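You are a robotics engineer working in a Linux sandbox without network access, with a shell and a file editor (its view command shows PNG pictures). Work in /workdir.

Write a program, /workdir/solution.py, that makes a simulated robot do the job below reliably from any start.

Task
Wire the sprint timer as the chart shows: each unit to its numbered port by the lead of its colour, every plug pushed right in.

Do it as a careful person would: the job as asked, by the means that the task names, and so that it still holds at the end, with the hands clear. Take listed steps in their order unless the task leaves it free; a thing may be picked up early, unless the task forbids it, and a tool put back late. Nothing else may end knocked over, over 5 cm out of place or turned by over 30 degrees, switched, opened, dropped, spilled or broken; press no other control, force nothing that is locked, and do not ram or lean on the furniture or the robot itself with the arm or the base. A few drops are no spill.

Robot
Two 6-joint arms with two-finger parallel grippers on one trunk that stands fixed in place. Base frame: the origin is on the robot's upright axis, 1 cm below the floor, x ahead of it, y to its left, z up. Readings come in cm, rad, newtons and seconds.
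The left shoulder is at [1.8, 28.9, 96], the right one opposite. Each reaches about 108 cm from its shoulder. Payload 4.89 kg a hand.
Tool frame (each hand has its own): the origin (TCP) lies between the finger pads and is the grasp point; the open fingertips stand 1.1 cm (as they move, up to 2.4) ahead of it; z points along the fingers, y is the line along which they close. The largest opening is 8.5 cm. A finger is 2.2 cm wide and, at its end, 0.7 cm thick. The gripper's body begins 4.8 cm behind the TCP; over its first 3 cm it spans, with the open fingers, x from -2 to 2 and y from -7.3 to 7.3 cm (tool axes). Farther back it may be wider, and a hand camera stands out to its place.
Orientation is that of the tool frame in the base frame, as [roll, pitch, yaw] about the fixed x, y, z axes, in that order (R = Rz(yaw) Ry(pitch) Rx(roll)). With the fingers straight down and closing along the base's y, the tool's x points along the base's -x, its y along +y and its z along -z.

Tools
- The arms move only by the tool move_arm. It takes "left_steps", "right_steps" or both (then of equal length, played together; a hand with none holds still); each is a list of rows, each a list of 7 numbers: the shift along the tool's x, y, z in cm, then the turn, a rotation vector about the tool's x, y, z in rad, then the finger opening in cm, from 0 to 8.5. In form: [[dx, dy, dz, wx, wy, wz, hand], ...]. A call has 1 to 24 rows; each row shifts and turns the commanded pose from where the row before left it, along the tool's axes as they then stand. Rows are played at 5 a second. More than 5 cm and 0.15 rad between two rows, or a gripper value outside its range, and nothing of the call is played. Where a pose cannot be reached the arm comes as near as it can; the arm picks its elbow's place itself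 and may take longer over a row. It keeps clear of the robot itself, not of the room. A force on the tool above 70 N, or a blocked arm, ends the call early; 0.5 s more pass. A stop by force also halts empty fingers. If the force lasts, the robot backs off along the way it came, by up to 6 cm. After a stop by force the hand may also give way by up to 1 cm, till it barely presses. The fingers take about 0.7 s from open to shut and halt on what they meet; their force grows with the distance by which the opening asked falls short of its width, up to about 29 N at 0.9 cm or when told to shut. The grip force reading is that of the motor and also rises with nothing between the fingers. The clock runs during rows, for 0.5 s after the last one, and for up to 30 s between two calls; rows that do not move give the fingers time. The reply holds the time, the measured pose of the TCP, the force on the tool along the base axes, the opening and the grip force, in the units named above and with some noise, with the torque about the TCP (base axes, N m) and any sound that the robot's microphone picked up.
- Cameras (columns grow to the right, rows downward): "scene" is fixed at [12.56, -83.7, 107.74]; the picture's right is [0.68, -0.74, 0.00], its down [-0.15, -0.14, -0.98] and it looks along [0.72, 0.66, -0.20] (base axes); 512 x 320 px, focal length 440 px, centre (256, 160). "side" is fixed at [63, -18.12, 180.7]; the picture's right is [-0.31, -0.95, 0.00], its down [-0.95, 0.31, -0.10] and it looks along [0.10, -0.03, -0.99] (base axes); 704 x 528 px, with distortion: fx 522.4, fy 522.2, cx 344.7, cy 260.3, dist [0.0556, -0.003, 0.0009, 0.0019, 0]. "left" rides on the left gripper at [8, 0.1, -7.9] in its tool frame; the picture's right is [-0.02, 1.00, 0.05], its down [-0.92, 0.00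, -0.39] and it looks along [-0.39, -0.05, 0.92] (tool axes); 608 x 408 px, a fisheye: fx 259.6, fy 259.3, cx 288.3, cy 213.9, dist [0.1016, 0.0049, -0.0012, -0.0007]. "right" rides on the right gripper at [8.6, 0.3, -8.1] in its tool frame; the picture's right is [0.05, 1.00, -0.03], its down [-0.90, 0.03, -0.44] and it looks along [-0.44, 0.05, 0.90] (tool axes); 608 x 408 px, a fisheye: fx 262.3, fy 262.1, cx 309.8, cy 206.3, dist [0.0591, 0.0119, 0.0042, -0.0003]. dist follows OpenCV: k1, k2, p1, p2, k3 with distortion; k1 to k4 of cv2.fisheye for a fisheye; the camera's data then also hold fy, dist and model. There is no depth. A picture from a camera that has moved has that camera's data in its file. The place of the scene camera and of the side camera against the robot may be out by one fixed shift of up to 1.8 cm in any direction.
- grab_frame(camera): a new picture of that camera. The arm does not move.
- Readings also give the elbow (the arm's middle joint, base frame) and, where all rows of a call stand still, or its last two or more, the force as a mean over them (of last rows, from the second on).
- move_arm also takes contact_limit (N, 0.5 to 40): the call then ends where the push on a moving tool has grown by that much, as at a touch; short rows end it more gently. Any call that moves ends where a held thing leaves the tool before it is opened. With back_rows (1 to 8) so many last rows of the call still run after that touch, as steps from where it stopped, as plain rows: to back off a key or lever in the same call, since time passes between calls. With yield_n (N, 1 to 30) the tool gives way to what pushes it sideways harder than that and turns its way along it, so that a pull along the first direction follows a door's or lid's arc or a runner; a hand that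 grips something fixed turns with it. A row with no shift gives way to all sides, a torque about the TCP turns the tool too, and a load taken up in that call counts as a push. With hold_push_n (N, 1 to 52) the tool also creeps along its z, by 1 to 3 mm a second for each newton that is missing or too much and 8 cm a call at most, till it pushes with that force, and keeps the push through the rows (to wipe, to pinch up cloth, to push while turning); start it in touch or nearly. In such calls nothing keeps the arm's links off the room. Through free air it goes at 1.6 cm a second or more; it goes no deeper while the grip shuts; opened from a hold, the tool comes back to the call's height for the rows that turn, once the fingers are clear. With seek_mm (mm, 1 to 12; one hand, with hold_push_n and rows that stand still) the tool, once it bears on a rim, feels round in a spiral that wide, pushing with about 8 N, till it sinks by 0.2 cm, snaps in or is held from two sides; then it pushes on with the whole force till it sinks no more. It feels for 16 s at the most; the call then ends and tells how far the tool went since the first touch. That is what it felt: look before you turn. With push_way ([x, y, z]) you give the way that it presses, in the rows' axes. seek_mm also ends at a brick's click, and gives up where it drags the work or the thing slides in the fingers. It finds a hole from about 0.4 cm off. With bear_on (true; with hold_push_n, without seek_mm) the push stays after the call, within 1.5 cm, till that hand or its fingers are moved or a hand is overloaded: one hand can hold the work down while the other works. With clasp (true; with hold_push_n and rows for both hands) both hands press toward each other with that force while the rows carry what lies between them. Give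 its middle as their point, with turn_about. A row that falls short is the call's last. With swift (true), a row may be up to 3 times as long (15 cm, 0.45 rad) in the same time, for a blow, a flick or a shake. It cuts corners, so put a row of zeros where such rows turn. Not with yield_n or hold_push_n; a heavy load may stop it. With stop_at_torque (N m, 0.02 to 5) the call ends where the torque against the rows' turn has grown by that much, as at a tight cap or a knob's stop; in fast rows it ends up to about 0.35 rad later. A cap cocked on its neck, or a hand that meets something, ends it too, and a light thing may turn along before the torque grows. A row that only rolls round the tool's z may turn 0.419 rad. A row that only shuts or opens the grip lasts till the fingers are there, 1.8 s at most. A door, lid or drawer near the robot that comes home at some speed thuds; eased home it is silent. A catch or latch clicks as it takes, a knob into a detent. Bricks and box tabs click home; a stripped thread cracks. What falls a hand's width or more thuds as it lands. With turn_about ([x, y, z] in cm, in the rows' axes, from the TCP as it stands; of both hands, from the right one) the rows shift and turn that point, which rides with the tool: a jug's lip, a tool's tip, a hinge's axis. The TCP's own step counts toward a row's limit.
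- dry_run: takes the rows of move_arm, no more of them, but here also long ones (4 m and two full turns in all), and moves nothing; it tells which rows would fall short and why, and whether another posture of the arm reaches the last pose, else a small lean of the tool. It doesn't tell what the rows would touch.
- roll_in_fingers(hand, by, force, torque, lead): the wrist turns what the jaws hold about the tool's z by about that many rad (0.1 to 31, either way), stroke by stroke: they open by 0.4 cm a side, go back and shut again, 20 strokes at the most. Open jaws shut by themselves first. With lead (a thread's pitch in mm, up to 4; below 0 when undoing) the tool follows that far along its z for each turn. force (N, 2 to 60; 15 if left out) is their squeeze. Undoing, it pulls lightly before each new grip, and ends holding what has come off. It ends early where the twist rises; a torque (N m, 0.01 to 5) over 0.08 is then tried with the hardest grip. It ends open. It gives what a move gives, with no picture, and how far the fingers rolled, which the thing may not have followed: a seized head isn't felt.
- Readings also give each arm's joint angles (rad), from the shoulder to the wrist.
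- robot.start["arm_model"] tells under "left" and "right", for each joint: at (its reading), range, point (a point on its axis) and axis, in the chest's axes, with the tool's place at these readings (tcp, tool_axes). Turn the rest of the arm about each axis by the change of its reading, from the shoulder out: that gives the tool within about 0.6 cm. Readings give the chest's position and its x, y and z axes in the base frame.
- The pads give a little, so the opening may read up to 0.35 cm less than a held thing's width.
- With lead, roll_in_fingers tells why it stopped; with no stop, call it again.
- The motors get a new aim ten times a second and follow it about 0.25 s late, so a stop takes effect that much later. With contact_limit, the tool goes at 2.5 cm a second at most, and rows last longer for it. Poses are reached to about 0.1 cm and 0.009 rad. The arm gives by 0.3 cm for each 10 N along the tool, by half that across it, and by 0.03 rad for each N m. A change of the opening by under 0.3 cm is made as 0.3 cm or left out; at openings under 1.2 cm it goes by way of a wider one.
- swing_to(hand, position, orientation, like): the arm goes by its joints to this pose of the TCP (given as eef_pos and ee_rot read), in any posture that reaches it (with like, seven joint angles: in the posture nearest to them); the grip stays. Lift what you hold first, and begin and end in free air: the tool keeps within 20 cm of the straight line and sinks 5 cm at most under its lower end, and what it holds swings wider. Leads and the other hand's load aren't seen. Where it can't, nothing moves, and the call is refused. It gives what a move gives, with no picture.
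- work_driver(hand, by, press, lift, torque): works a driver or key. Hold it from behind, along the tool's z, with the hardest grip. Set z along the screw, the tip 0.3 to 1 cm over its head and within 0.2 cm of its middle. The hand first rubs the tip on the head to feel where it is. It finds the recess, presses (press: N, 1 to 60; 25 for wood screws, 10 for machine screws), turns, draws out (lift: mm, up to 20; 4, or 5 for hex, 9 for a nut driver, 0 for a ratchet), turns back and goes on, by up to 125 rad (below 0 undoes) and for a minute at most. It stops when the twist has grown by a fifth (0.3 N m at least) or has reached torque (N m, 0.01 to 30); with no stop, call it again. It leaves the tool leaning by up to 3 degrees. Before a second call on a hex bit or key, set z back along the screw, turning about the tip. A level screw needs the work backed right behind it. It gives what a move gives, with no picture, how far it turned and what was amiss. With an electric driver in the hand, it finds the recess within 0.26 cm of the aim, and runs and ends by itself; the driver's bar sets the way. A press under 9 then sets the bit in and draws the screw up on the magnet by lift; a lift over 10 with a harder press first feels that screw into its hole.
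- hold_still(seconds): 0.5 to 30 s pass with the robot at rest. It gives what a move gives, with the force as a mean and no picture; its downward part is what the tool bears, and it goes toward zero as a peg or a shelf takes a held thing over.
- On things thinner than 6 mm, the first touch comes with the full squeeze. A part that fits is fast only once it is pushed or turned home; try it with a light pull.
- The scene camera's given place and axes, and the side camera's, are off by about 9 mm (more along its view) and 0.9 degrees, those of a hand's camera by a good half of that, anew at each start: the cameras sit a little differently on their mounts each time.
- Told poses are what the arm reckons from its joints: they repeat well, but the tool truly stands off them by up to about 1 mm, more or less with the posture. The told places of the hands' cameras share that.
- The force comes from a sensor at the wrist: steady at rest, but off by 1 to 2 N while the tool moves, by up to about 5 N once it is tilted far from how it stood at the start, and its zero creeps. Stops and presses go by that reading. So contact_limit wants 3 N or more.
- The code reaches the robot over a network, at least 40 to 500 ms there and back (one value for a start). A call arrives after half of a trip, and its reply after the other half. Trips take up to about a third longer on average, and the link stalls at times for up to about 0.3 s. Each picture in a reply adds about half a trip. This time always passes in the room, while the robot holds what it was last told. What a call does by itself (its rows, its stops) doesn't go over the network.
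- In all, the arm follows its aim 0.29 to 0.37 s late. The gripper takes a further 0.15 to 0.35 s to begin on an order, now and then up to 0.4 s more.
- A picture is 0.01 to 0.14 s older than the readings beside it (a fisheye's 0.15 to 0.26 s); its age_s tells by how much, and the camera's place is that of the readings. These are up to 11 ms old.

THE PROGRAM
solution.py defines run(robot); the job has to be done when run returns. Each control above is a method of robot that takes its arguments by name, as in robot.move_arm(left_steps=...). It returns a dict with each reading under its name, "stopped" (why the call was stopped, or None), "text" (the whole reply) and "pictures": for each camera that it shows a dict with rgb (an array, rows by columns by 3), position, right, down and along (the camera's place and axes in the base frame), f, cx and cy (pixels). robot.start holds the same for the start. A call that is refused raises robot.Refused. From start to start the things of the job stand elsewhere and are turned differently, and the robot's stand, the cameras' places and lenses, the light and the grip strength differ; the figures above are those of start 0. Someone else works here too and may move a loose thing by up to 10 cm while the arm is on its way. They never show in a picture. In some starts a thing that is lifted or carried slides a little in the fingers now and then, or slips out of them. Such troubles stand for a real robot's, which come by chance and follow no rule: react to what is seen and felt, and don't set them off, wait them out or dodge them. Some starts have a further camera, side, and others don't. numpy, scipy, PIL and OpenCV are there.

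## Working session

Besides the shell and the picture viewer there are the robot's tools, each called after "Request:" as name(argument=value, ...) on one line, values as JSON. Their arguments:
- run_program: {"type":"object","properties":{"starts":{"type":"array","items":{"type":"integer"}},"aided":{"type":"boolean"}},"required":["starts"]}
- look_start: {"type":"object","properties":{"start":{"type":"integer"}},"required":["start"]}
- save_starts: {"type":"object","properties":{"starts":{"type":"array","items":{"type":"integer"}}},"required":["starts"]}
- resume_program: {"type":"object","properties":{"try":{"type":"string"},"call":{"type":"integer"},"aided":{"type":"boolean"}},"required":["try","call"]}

Start 0 reads:
clock: 0.0
left_eef_pos: [54.71, 12.37, 111.94]
left_ee_rot: [-3.141, 0.0, 3.141]
left_ft_force: [0.0, 0.0, 0.0]
left_moment: [0.0, 0.0, 0.0]
left_grip_width: 8.51
left_grip_force: 0.1
left_joint angles: [0.309, 0.147, 0.0, 1.473, 1.62, 1.571, 0.311]
left_elbow: [11.69, 39.42, 138.02]
right_eef_pos: [48.87, -44.73, 109.78]
right_ee_rot: [3.141, 0.0, 3.141]
right_ft_force: [0.0, 0.0, 0.0]
right_moment: [0.0, 0.0, 0.0]
right_grip_width: 8.51
right_grip_force: 0.0
right_joint angles: [-0.38, -0.194, 0.0, 1.861, 1.665, 1.571, -0.38]
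right_elbow: [-1.39, -38.31, 137.69]
chest position: [-0.0, 0.0, 96.02]
chest axes: [[1.0, 0.0, 0.0], [0.0, 1.0, 0.0], [0.0, 0.0, 1.0]]
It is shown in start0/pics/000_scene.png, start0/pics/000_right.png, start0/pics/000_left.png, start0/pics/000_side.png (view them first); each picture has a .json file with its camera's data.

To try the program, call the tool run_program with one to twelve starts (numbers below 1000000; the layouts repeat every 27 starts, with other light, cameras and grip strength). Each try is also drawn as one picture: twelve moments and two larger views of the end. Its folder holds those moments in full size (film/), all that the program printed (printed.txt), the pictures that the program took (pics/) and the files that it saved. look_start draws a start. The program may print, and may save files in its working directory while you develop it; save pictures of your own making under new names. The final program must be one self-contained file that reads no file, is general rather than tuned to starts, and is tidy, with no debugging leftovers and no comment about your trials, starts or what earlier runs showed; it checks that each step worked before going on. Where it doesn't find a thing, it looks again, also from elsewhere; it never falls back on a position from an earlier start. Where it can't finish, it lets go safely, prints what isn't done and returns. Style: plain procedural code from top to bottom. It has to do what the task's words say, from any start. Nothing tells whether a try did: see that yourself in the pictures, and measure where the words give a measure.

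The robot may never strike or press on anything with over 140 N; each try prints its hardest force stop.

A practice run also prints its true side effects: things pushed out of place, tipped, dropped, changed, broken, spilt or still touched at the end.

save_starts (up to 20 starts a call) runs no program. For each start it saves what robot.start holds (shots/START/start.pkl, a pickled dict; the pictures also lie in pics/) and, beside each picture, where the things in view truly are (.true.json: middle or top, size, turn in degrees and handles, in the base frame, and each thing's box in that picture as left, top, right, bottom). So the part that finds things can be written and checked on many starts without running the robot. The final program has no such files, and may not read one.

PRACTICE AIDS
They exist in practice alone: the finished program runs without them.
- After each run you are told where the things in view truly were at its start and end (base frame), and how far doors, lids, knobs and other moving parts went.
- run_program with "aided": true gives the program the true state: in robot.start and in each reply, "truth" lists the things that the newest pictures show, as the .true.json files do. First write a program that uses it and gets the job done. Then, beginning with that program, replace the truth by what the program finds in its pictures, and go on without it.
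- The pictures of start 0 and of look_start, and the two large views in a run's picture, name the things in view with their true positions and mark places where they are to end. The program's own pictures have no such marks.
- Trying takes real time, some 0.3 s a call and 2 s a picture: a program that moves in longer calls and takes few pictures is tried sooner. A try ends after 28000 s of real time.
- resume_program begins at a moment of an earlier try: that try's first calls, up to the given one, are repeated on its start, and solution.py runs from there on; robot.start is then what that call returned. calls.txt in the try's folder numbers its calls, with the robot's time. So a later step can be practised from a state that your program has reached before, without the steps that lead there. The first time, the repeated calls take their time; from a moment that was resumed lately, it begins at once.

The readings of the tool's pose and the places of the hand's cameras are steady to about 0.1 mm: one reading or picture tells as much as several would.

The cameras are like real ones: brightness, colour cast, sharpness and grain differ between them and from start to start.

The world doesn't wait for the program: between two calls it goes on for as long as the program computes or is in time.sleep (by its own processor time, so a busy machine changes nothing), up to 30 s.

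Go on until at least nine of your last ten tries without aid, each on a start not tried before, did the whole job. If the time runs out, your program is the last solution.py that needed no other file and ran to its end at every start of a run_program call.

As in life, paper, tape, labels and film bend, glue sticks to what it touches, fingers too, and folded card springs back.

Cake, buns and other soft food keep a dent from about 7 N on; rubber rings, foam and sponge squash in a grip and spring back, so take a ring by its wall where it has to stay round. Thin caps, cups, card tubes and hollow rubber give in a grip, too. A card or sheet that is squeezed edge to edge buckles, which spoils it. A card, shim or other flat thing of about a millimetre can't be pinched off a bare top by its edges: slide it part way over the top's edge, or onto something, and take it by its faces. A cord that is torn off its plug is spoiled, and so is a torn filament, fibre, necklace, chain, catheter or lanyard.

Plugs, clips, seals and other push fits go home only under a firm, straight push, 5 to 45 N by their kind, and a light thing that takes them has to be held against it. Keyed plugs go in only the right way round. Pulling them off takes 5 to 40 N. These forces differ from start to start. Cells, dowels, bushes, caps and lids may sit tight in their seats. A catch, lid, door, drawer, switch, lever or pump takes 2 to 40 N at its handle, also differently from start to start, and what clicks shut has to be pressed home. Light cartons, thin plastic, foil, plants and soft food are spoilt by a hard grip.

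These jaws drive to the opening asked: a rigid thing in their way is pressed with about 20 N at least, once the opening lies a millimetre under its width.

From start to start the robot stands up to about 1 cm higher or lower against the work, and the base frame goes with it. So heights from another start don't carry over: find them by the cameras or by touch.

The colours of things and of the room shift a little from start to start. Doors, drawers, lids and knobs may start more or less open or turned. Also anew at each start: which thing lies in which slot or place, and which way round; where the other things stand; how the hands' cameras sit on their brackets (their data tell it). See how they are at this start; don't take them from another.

```bash
cd /workdir; ls -laR . | head -50; cat start0/pics/*.json; nproc; free -g; python3 -c "import cv2, scipy, numpy; print(cv2.__version__, scipy.__version__, numpy.__version__)"
```

```text
.:
total 16
drwxr-xr-x  4 agent agent 4096 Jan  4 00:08 .
drwxr-xr-x 22 root  root  4096 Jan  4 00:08 ..
drwxr-xr-x  2 agent agent 4096 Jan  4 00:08 pics
drwxr-xr-x  3 agent agent 4096 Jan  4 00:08 start0

./pics:
total 8
drwxr-xr-x 2 agent agent 4096 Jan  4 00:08 .
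drwxr-xr-x 4 agent agent 4096 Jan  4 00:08 ..

./start0:
total 12
drwxr-xr-x 3 agent agent 4096 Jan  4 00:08 .
drwxr-xr-x 4 agent agent 4096 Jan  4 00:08 ..
drwxr-xr-x 2 agent agent 4096 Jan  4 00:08 pics

./start0/pics:
total 1444
drwxr-xr-x 2 agent agent   4096 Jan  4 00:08 .
drwxr-xr-x 3 agent agent   4096 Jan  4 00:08 ..
-rw-r--r-- 1 agent agent    274 Jan  1  1970 000_left.json
-rw-r--r-- 1 agent agent 332803 Jan  1  1970 000_left.png
-rw-r--r-- 1 agent agent    272 Jan  1  1970 000_right.json
-rw-r--r-- 1 agent agent 355689 Jan  1  1970 000_right.png
-rw-r--r-- 1 agent agent    194 Jan  1  1970 000_scene.json
-rw-r--r-- 1 agent agent 268853 Jan  1  1970 000_scene.png
-rw-r--r-- 1 agent agent    272 Jan  1  1970 000_side.json
-rw-r--r-- 1 agent agent 487675 Jan  1  1970 000_side.png
{"position": [46.8, 12.58, 119.73], "right": [0.0241, 0.9985, -0.0491], "down": [0.9216, -0.0031, 0.3882], "along": [0.3875, -0.0546, -0.9203], "f": 259.6, "cx": 288.3, "cy": 213.9, "fy": 259.3, "dist": [0.1016, 0.0049, -0.0012, -0.0007], "model": "fisheye", "age_s": 0.207}{"position": [40.44, -44.45, 117.83], "right": [-0.0501, 0.9984, 0.0264], "down": [0.8988, 0.0335, 0.4371], "along": [0.4356, 0.0456, -0.899], "f": 262.3, "cx": 309.8, "cy": 206.3, "fy": 262.1, "dist": [0.0591, 0.0119, 0.0042, -0.0003], "model": "fisheye", "age_s": 0.215}{"position": [12.56, -83.7, 107.74], "right": [0.6762, -0.7367, 0.0], "down": [-0.1502, -0.1378, -0.979], "along": [0.7213, 0.662, -0.2038], "f": 439.6, "cx": 256.0, "cy": 160.0, "age_s": 0.069}{"position": [63.0, -18.12, 180.7], "right": [-0.3101, -0.9507, 0.0], "down": [-0.9454, 0.3084, -0.105], "along": [0.0998, -0.0326, -0.9945], "f": 522.4, "cx": 344.7, "cy": 260.3, "fy": 522.2, "dist": [0.0556, -0.003, 0.0009, 0.0019, 0], "model": "radial", "age_s":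 0.047}2
               total        used        free      shared  buff/cache   available
Mem:               3           0           3           0           0           3
Swap:              0           0           0
4.12.0 1.16.1 2.3.5
```

View /workdir/start0/pics/000_scene.png

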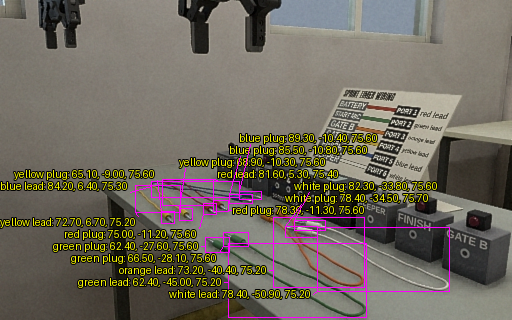

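View /workdir/start0/pics/000_side.png

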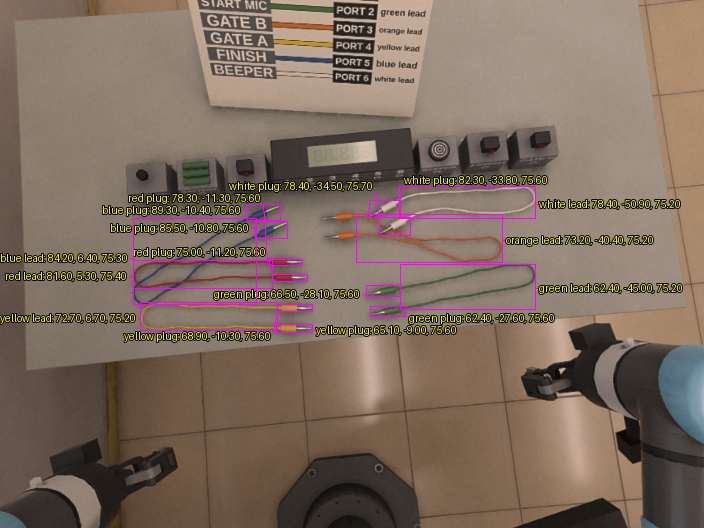

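View /workdir/start0/pics/000_left.png

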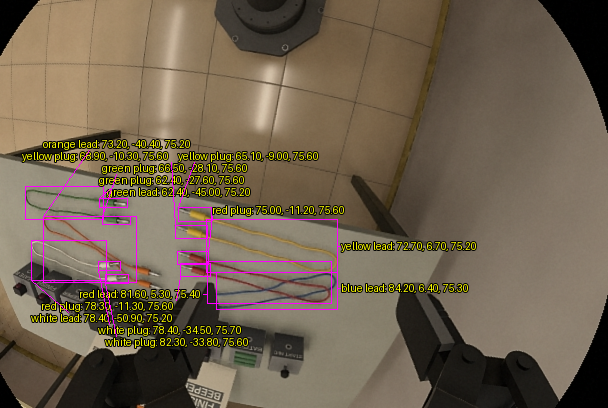

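View /workdir/start0/pics/000_right.png

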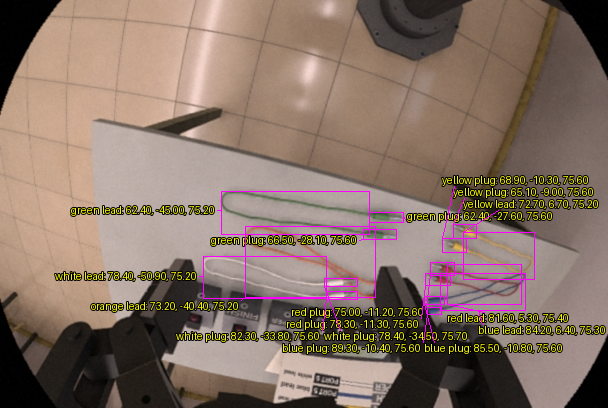

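Request:
save_starts(starts=[0,1,2,3,4,5,6,7,8,9,10,11,12,13])

```text
shots/0: start.pkl, pics/000_scene.true.json, pics/000_right.true.json, pics/000_left.true.json, pics/000_side.true.json
shots/1: start.pkl, pics/000_scene.true.json, pics/000_right.true.json, pics/000_left.true.json, pics/000_side.true.json
shots/2: start.pkl, pics/000_scene.true.json, pics/000_right.true.json, pics/000_left.true.json, pics/000_side.true.json
shots/3: start.pkl, pics/000_scene.true.json, pics/000_right.true.json, pics/000_left.true.json, pics/000_side.true.json
shots/4: start.pkl, pics/000_scene.true.json, pics/000_right.true.json, pics/000_left.true.json, pics/000_side.true.json
shots/5: start.pkl, pics/000_scene.true.json, pics/000_right.true.json, pics/000_left.true.json, pics/000_side.true.json
shots/6: start.pkl, pics/000_scene.true.json, pics/000_right.true.json, pics/000_left.true.json, pics/000_side.true.json
shots/7: start.pkl, pics/000_scene.true.json, pics/000_right.true.json, pics/000_left.true.json, pics/000_side.true.json
shots/8: start.pkl, pics/000_scene.true.json, pics/000_right.true.json, pics/000_left.true.json, pics/000_side.true.json
shots/9: start.pkl, pics/000_scene.true.json, pics/000_right.true.json, pics/000_left.true.json, pics/000_side.true.json
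shots/10: start.pkl, pics/000_scene.true.json, pics/000_right.true.json, pics/000_left.true.json, pics/000_side.true.json
shots/11: start.pkl, pics/000_scene.true.json, pics/000_right.true.json, pics/000_left.true.json, pics/000_side.true.json
shots/12: start.pkl, pics/000_scene.true.json, pics/000_right.true.json, pics/000_left.true.json, pics/000_side.true.json
shots/13: start.pkl, pics/000_scene.true.json, pics/000_right.true.json, pics/000_left.true.json, pics/000_side.true.json
```

```bash
cd /workdir; ls -R shots/0 shots/1; cat shots/0/pics/000_side.true.json; python3 -c "
import pickle
s=pickle.load(open('shots/0/start.pkl','rb'))
for k,v in s.items():
    if k=='pictures':
        for c,p in v.items(): print(c,{a:(b if a!='rgb' else b.shape) for a,b in p.items()})
    else: print(k,repr(v))
"
```

```text
shots/0:
pics
start.pkl

shots/0/pics:
000_left.json
000_left.png
000_left.true.json
000_right.json
000_right.png
000_right.true.json
000_scene.json
000_scene.png
000_scene.true.json
000_side.json
000_side.png
000_side.true.json

shots/1:
pics
start.pkl

shots/1/pics:
000_left.json
000_left.png
000_left.true.json
000_right.json
000_right.png
000_right.true.json
000_scene.json
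000_scene.png
000_scene.true.json
000_side.json
000_side.png
000_side.true.json
{"time_s": 0.0, "things": [{"name": "green lead", "centre": [62.4, -45.0, 75.2], "corners": [[66.1, -31.4, 75.6], [62.0, -30.9, 75.6], [59.1, -57.1, 75.1], [62.1, -57.7, 75.1]], "top_z": 75.6, "box": [400, 264, 535, 309]}, {"name": "green plug", "centre": [62.4, -27.6, 75.6], "size": [1.4, 1.4, 7.0], "yaw": -7.0, "tilt": 90, "foot_top_z": [74.9, 76.4], "box": [370, 306, 405, 316]}, {"name": "green plug", "centre": [66.5, -28.1, 75.6], "size": [1.4, 1.4, 7.0], "yaw": -7.0, "tilt": 90, "foot_top_z": [74.9, 76.4], "box": [366, 285, 400, 296]}, {"name": "red lead", "centre": [81.6, 5.3, 75.4], "corners": [[83.1, 17.6, 75.6], [76.1, -8.1, 75.6], [79.3, -8.2, 75.6], [86.2, 16.8, 75.4]], "top_z": 75.6, "box": [133, 260, 272, 288]}, {"name": "red plug", "centre": [75.0, -11.2, 75.6], "size": [1.4, 1.4, 7.0], "yaw": 161.0, "tilt": 90, "foot_top_z": [74.8, 76.4], "box": [272, 274, 307, 281]}, {"name": "red plug", "centre": [78.3, -11.3, 75.6], "size": [1.4, 1.4, 7.0], "yaw": 162.0, "tilt": 90, "foot_top_z": [74.8, 76.4], "box": [267, 259, 302, 265]}, {"name": "yellow lead", "centre": [72.7, 6.7, 75.2], "corners": [[75.2, 18.9, 75.2], [66.2, -5.9, 75.6], [70.0, -7.2, 75.6], [78.2, 17.7, 75.2]], "top_z": 75.6, "box": [140, 302, 277, 330]}, {"name": "yellow plug", "centre": [65.1, -9.0, 75.6], "size": [1.4, 1.4, 7.0], "yaw": 161.0, "tilt": 90, "foot_top_z": [74.9, 76.4], "box": [276, 324, 312, 332]}, {"name": "yellow plug", "centre": [68.9, -10.3, 75.6], "size": [1.4, 1.4, 7.0], "yaw": 161.0, "tilt": 90, "foot_top_z": [74.9, 76.4], "box": [277, 304, 312, 311]}, {"name": "white lead", "centre": [78.4, -50.9, 75.2], "corners": [[79.0, -37.8, 75.6], [73.9, -62.6, 75.1], [77.0, -63.3, 75.1], [82.9, -37.0, 75.6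]], "top_z": 75.6, "box": [399, 186, 535, 218]}, {"name": "white plug", "centre": [78.4, -34.5, 75.7], "size": [1.4, 1.4, 7.0], "yaw": 10.0, "tilt": 90, "foot_top_z": [74.9, 76.4], "box": [379, 217, 410, 235]}, {"name": "white plug", "centre": [82.3, -33.8, 75.6], "size": [1.4, 1.4, 7.0], "yaw": 11.0, "tilt": 90, "foot_top_z": [74.9, 76.4], "box": [369, 200, 400, 217]}, {"name": "blue lead", "centre": [84.2, 6.4, 75.3], "corners": [[82.6, 18.8, 75.2], [79.5, 18.3, 75.2], [85.1, -7.5, 75.6], [89.0, -7.1, 75.6]], "top_z": 75.6, "box": [133, 218, 256, 304]}, {"name": "blue plug", "centre": [85.5, -10.8, 75.6], "size": [1.4, 1.4, 7.0], "yaw": -174.0, "tilt": 90, "foot_top_z": [74.8, 76.4], "box": [255, 221, 287, 238]}, {"name": "blue plug", "centre": [89.3, -10.4, 75.6], "size": [1.4, 1.4, 7.0], "yaw": -176.0, "tilt": 90, "foot_top_z": [74.9, 76.4], "box": [247, 204, 280, 220]}, {"name": "orange lead", "centre": [73.2, -40.4, 75.2], "corners": [[79.0, -26.8, 75.6], [66.1, -52.3, 75.2], [68.7, -53.6, 75.1], [82.9, -27.7, 75.6]], "top_z": 75.6, "box": [356, 214, 502, 262]}]}stopped None
text 'clock: 0.0\nleft_eef_pos: [54.71, 12.37, 111.94]\nleft_ee_rot: [-3.141, 0.0, 3.141]\nleft_ft_force: [0.0, 0.0, 0.0]\nleft_moment: [0.0, 0.0, 0.0]\nleft_grip_width: 8.51\nleft_grip_force: 0.1\nleft_joint angles: [0.309, 0.147, 0.0, 1.473, 1.62, 1.571, 0.311]\nleft_elbow: [11.69, 39.42, 138.02]\nright_eef_pos: [48.87, -44.73, 109.78]\nright_ee_rot: [3.141, 0.0, 3.141]\nright_ft_force: [0.0, 0.0, 0.0]\nright_moment: [0.0, 0.0, 0.0]\nright_grip_width: 8.51\nright_grip_force: 0.0\nright_joint angles: [-0.38, -0.194, 0.0, 1.861, 1.665, 1.571, -0.38]\nright_elbow: [-1.39, -38.31, 137.69]\nchest position: [-0.0, 0.0, 96.02]\nchest axes: [[1.0, 0.0, 0.0], [0.0, 1.0, 0.0], [0.0, 0.0, 1.0]]'
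clock 0.0
left_eef_pos [54.71, 12.37, 111.94]
left_ee_rot [-3.141, 0.0, 3.141]
left_ft_force [0.0, 0.0, 0.0]
left_moment [0.0, 0.0, 0.0]
left_grip_width 8.51
left_grip_force 0.1
left_joint angles [0.309, 0.147, 0.0, 1.473, 1.62, 1.571, 0.311]
left_elbow [11.69, 39.42, 138.02]
right_eef_pos [48.87, -44.73, 109.78]
right_ee_rot [3.141, 0.0, 3.141]
right_ft_force [0.0, 0.0, 0.0]
right_moment [0.0, 0.0, 0.0]
right_grip_width 8.51
right_grip_force 0.0
right_joint angles [-0.38, -0.194, 0.0, 1.861, 1.665, 1.571, -0.38]
right_elbow [-1.39, -38.31, 137.69]
chest position [-0.0, 0.0, 96.02]
chest axes [[1.0, 0.0, 0.0], [0.0, 1.0, 0.0], [0.0, 0.0, 1.0]]
scene {'position': array([ 12.56, -83.7 , 107.74]), 'right': array([ 0.6762, -0.7367,  0.    ]), 'down': array([-0.1502, -0.1378, -0.979 ]), 'along': array([ 0.7213,  0.662 , -0.2038]), 'f': 439.6, 'cx': 256.0, 'cy': 160.0, 'age_s': 0.069, 'rgb': (320, 512, 3)}
right {'position': array([ 40.44, -44.45, 117.83]), 'right': array([-0.0501,  0.9984,  0.0264]), 'down': array([0.8988, 0.0335, 0.4371]), 'along': array([ 0.4356,  0.0456, -0.899 ]), 'f': 262.3, 'cx': 309.8, 'cy': 206.3, 'fy': 262.1, 'dist': array([ 0.0591,  0.0119,  0.0042, -0.0003]), 'model': 'fisheye', 'age_s': 0.215, 'rgb': (408, 608, 3)}
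left {'position': array([ 46.8 ,  12.58, 119.73]), 'right': array([ 0.0241,  0.9985, -0.0491]), 'down': array([ 0.9216, -0.0031,  0.3882]), 'along': array([ 0.3875, -0.0546, -0.9203]), 'f': 259.6, 'cx': 288.3, 'cy': 213.9, 'fy': 259.3, 'dist': array([ 0.1016,  0.0049, -0.0012, -0.0007]), 'model': 'fisheye', 'age_s': 0.207, 'rgb': (408, 608, 3)}
side {'position': array([ 63.  , -18.12, 180.7 ]), 'right': array([-0.3101, -0.9507,  0.    ]), 'down': array([-0.9454,  0.3084, -0.105 ]), 'along': array([ 0.0998, -0.0326, -0.9945]), 'f': 522.4, 'cx': 344.7, 'cy': 260.3, 'fy': 522.2, 'dist': array([ 0.0556, -0.003 ,  0.0009,  0.0019,  0.    ]), 'model': 'radial', 'age_s': 0.047, 'rgb': (528, 704, 3)}
arm_model {'left': {'at': [0.3091, 0.14748, 0.0, 1.47236, 1.62054, 1.5708, 0.3098], 'range': [[-2.96706, 2.96706], [-1.65806, 1.95477], [0.0, 0.0], [0.03491, 2.86234], [-1.15192, 4.76475], [-2.96706, 2.96706], [-3.05433, 3.05433]], 'point': [[6.0, 42.0, 0.0], [1.8, 28.85, 0.0], [1.8, 28.85, 0.0], [11.73, 39.43, 42.04], [49.03, 27.52, 40.12], [45.17, 15.43, 40.12], [54.7, 12.38, 30.12]], 'axis': [[0.0, 0.0, -1.0], [0.3042, 0.9526, 0.0], [0.0, 0.0, 0.0], [0.3042, 0.9526, 0.0], [-0.3042, -0.9526, 0.0], [0.9526, -0.3042, 0.0007], [-0.0006, 0.0003, 1.0]], 'slides': [False, False, False, False, False, False, False], 'tcp': [54.71, 12.38, 15.92], 'tool_axes': [[-1.0, -0.0008, -0.0006], [-0.0008, 1.0, -0.0003], [0.0006, -0.0003, -1.0]]}, 'right': {'at': [-0.38118, -0.19443, 0.0, 1.86035, 1.66504, 1.57045, -0.38101], 'range': [[-2.96706, 2.96706], [-1.65806, 1.95477], [0.0, 0.0], [0.03491, 2.86234], [-1.15192, 4.76475], [-2.96706, 2.96706], [-3.05433, 3.05433]], 'point': [[6.0, -42.0, 0.0], [11.13, -29.19, 0.0], [11.13, -29.19, 0.0], [-1.36, -38.3, 41.7], [34.86, -52.81, 37.98], [39.59, -41.03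, 37.98], [48.86, -44.74, 27.97]], 'axis': [[0.0, 0.0, 1.0], [0.3721, 0.9282, 0.0], [0.0, 0.0, 0.0], [0.3721, 0.9282, 0.0], [-0.3721, -0.9282, 0.0], [-0.9282, 0.3721, 0.0008], [-0.0005, 0.0007, -1.0]], 'slides': [False, False, False, False, False, False, False], 'tcp': [48.86, -44.73, 13.77], 'tool_axes': [[-1.0, 0.0002, 0.0005], [0.0002, 1.0, 0.0007], [-0.0005, 0.0007, -1.0]]}}
```

```bash
cd /workdir; pip list 2>/dev/null; fc-list | head -50; which gcc g++ tesseract; python3 --version; df -h .
```

```text
Python 3.13.15
Filesystem      Size  Used Avail Use% Mounted on
/dev/vda        252G  1.4G   80G   2% /bash: fc-list: command not found
which: no gcc in (/usr/local/sbin:/usr/local/bin:/usr/sbin:/usr/bin:/sbin:/bin)
which: no g++ in (/usr/local/sbin:/usr/local/bin:/usr/sbin:/usr/bin:/sbin:/bin)
which: no tesseract in (/usr/local/sbin:/usr/local/bin:/usr/sbin:/usr/bin:/sbin:/bin)
```

View /tmp/a.png

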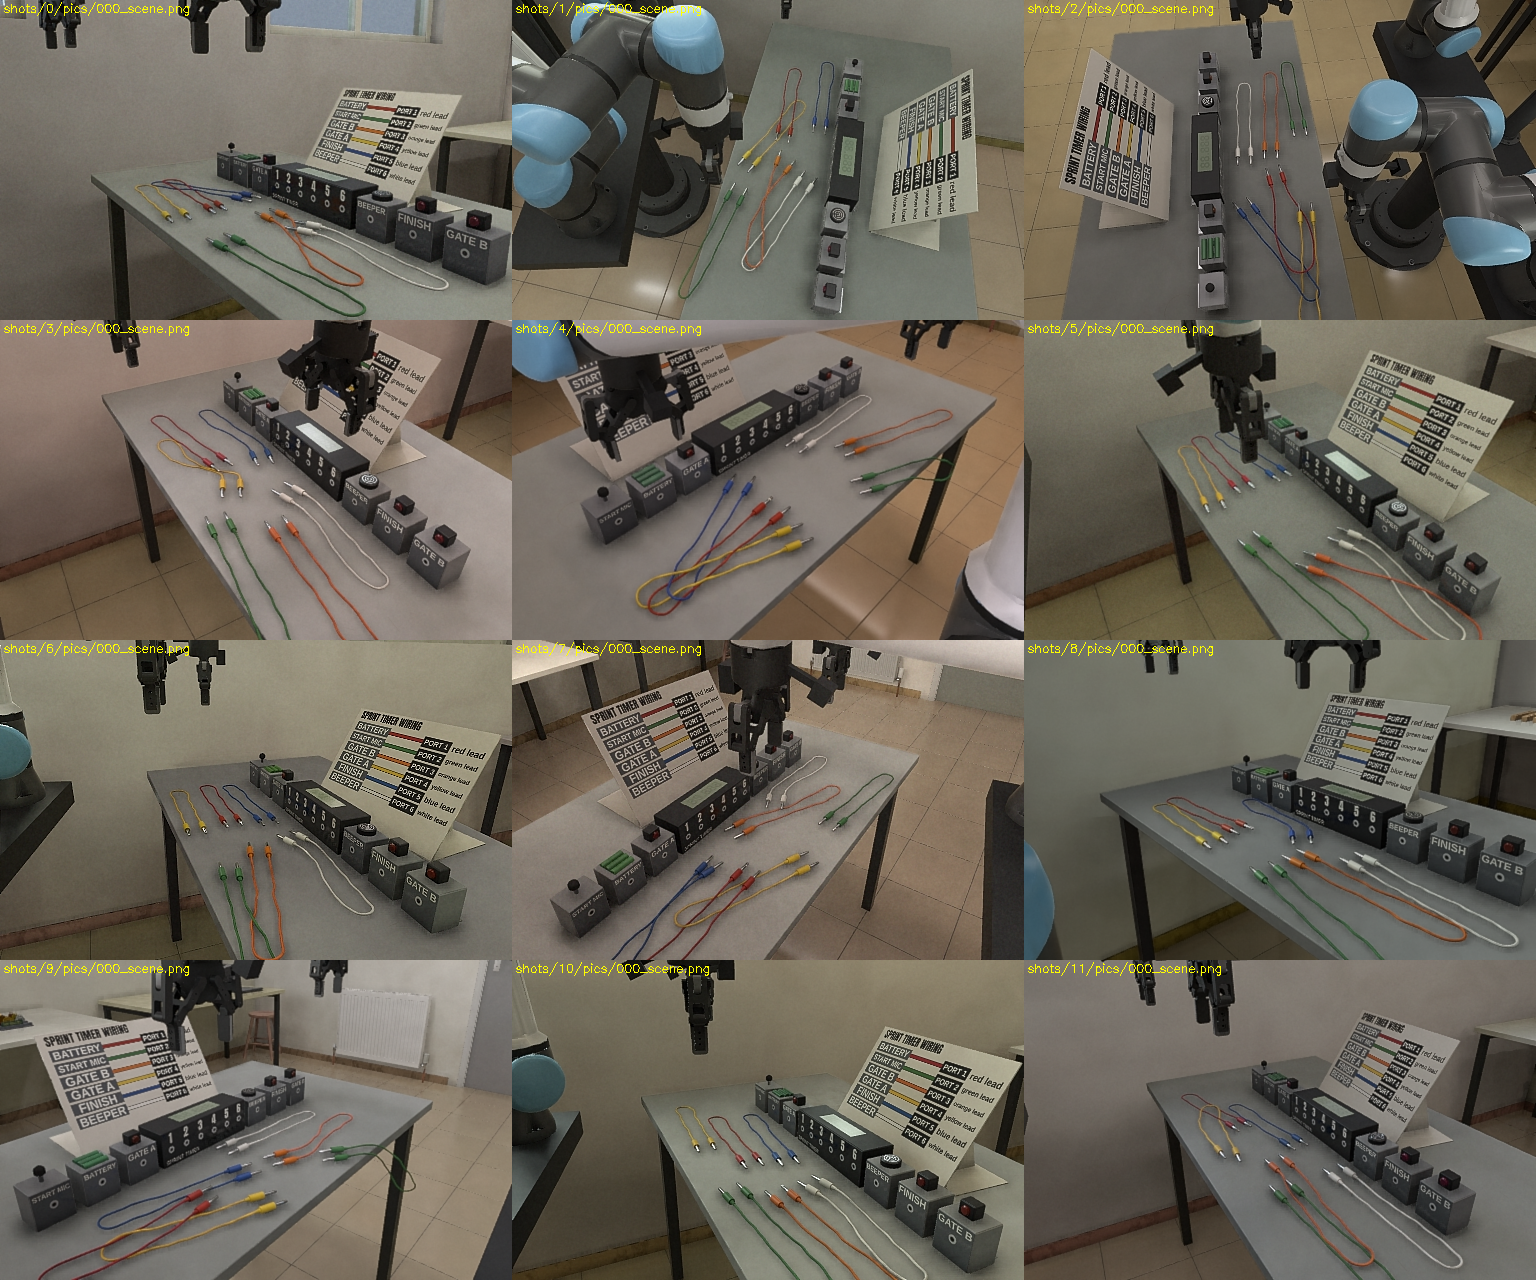

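View /tmp/b.png

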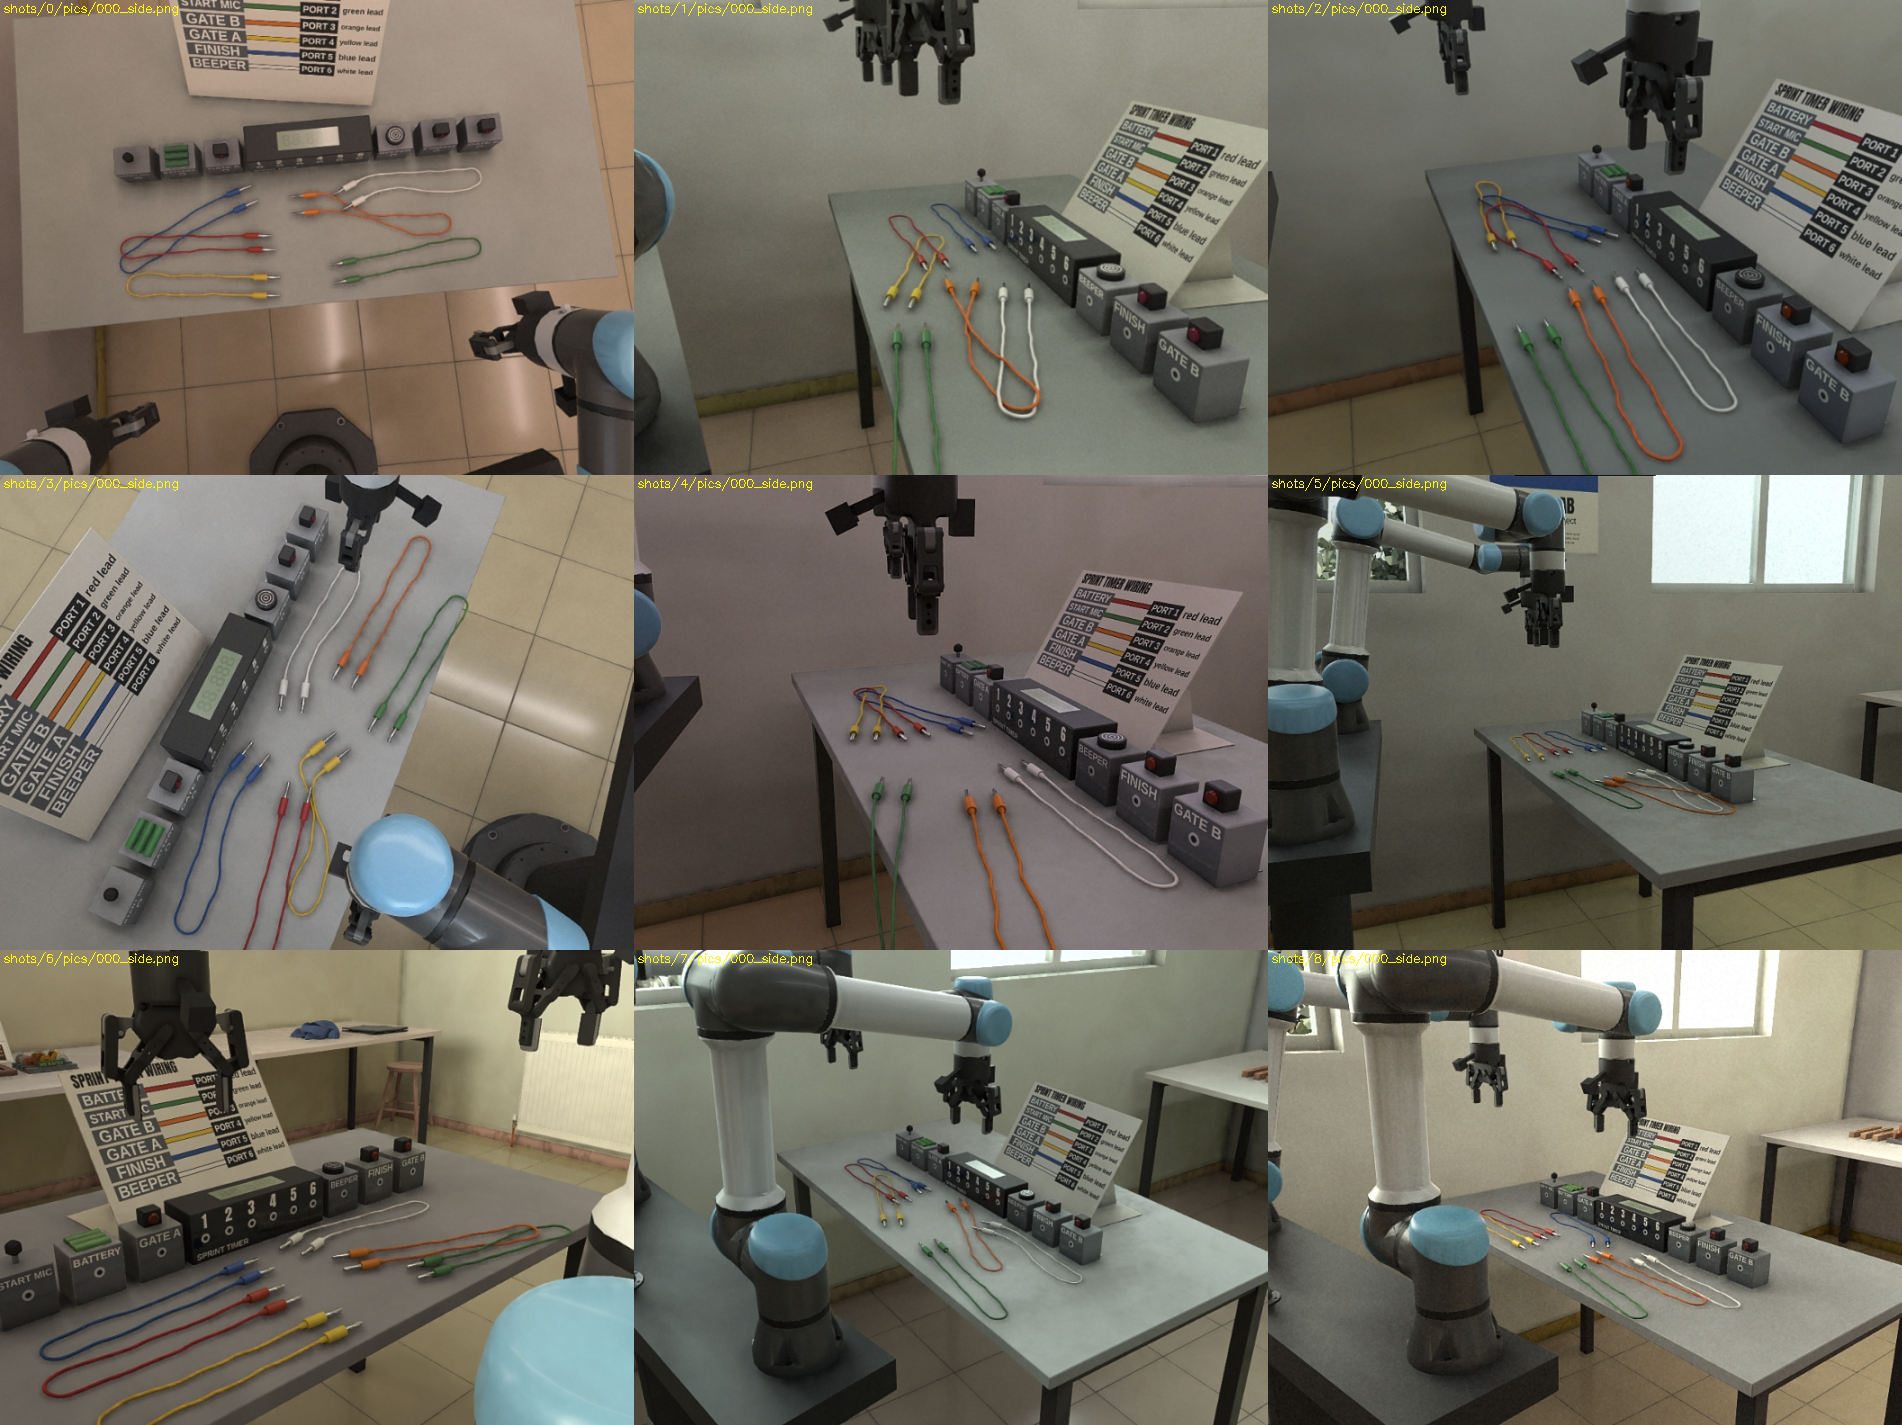

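Request:
save_starts(starts=[14,15,16,17,18,19,20,21,22,23,24,25,26,27,28,1000,54321])

```text
shots/14: start.pkl, pics/000_scene.true.json, pics/000_right.true.json, pics/000_left.true.json, pics/000_side.true.json
shots/15: start.pkl, pics/000_scene.true.json, pics/000_right.true.json, pics/000_left.true.json, pics/000_side.true.json
shots/16: start.pkl, pics/000_scene.true.json, pics/000_right.true.json, pics/000_left.true.json, pics/000_side.true.json
shots/17: start.pkl, pics/000_scene.true.json, pics/000_right.true.json, pics/000_left.true.json, pics/000_side.true.json
shots/18: start.pkl, pics/000_scene.true.json, pics/000_right.true.json, pics/000_left.true.json, pics/000_side.true.json
shots/19: start.pkl, pics/000_scene.true.json, pics/000_right.true.json, pics/000_left.true.json, pics/000_side.true.json
shots/20: start.pkl, pics/000_scene.true.json, pics/000_right.true.json, pics/000_left.true.json, pics/000_side.true.json
shots/21: start.pkl, pics/000_scene.true.json, pics/000_right.true.json, pics/000_left.true.json, pics/000_side.true.json
shots/22: start.pkl, pics/000_scene.true.json, pics/000_right.true.json, pics/000_left.true.json, pics/000_side.true.json
shots/23: start.pkl, pics/000_scene.true.json, pics/000_right.true.json, pics/000_left.true.json, pics/000_side.true.json
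shots/24: start.pkl, pics/000_scene.true.json, pics/000_right.true.json, pics/000_left.true.json, pics/000_side.true.json
shots/25: start.pkl, pics/000_scene.true.json, pics/000_right.true.json, pics/000_left.true.json, pics/000_side.true.json
shots/26: start.pkl, pics/000_scene.true.json, pics/000_right.true.json, pics/000_left.true.json, pics/000_side.true.json
shots/27: start.pkl, pics/000_scene.true.json, pics/000_right.true.json, pics/000_left.true.json, pics/000_side.true.json
shots/28: start.pkl, pics/000_scene.true.json, pics/000_right.true.json, pics/000_left.true.json, pics/000_side.true.json
shots/1000: start.pkl, pics/000_scene.true.json, pics/000_right.true.json, pics/000_left.true.json, pics/000_side.true.json
shots/54321: start.pkl, pics/000_scene.true.json, pics/000_right.true.json, pics/000_left.true.json, pics/000_side.true.json
```

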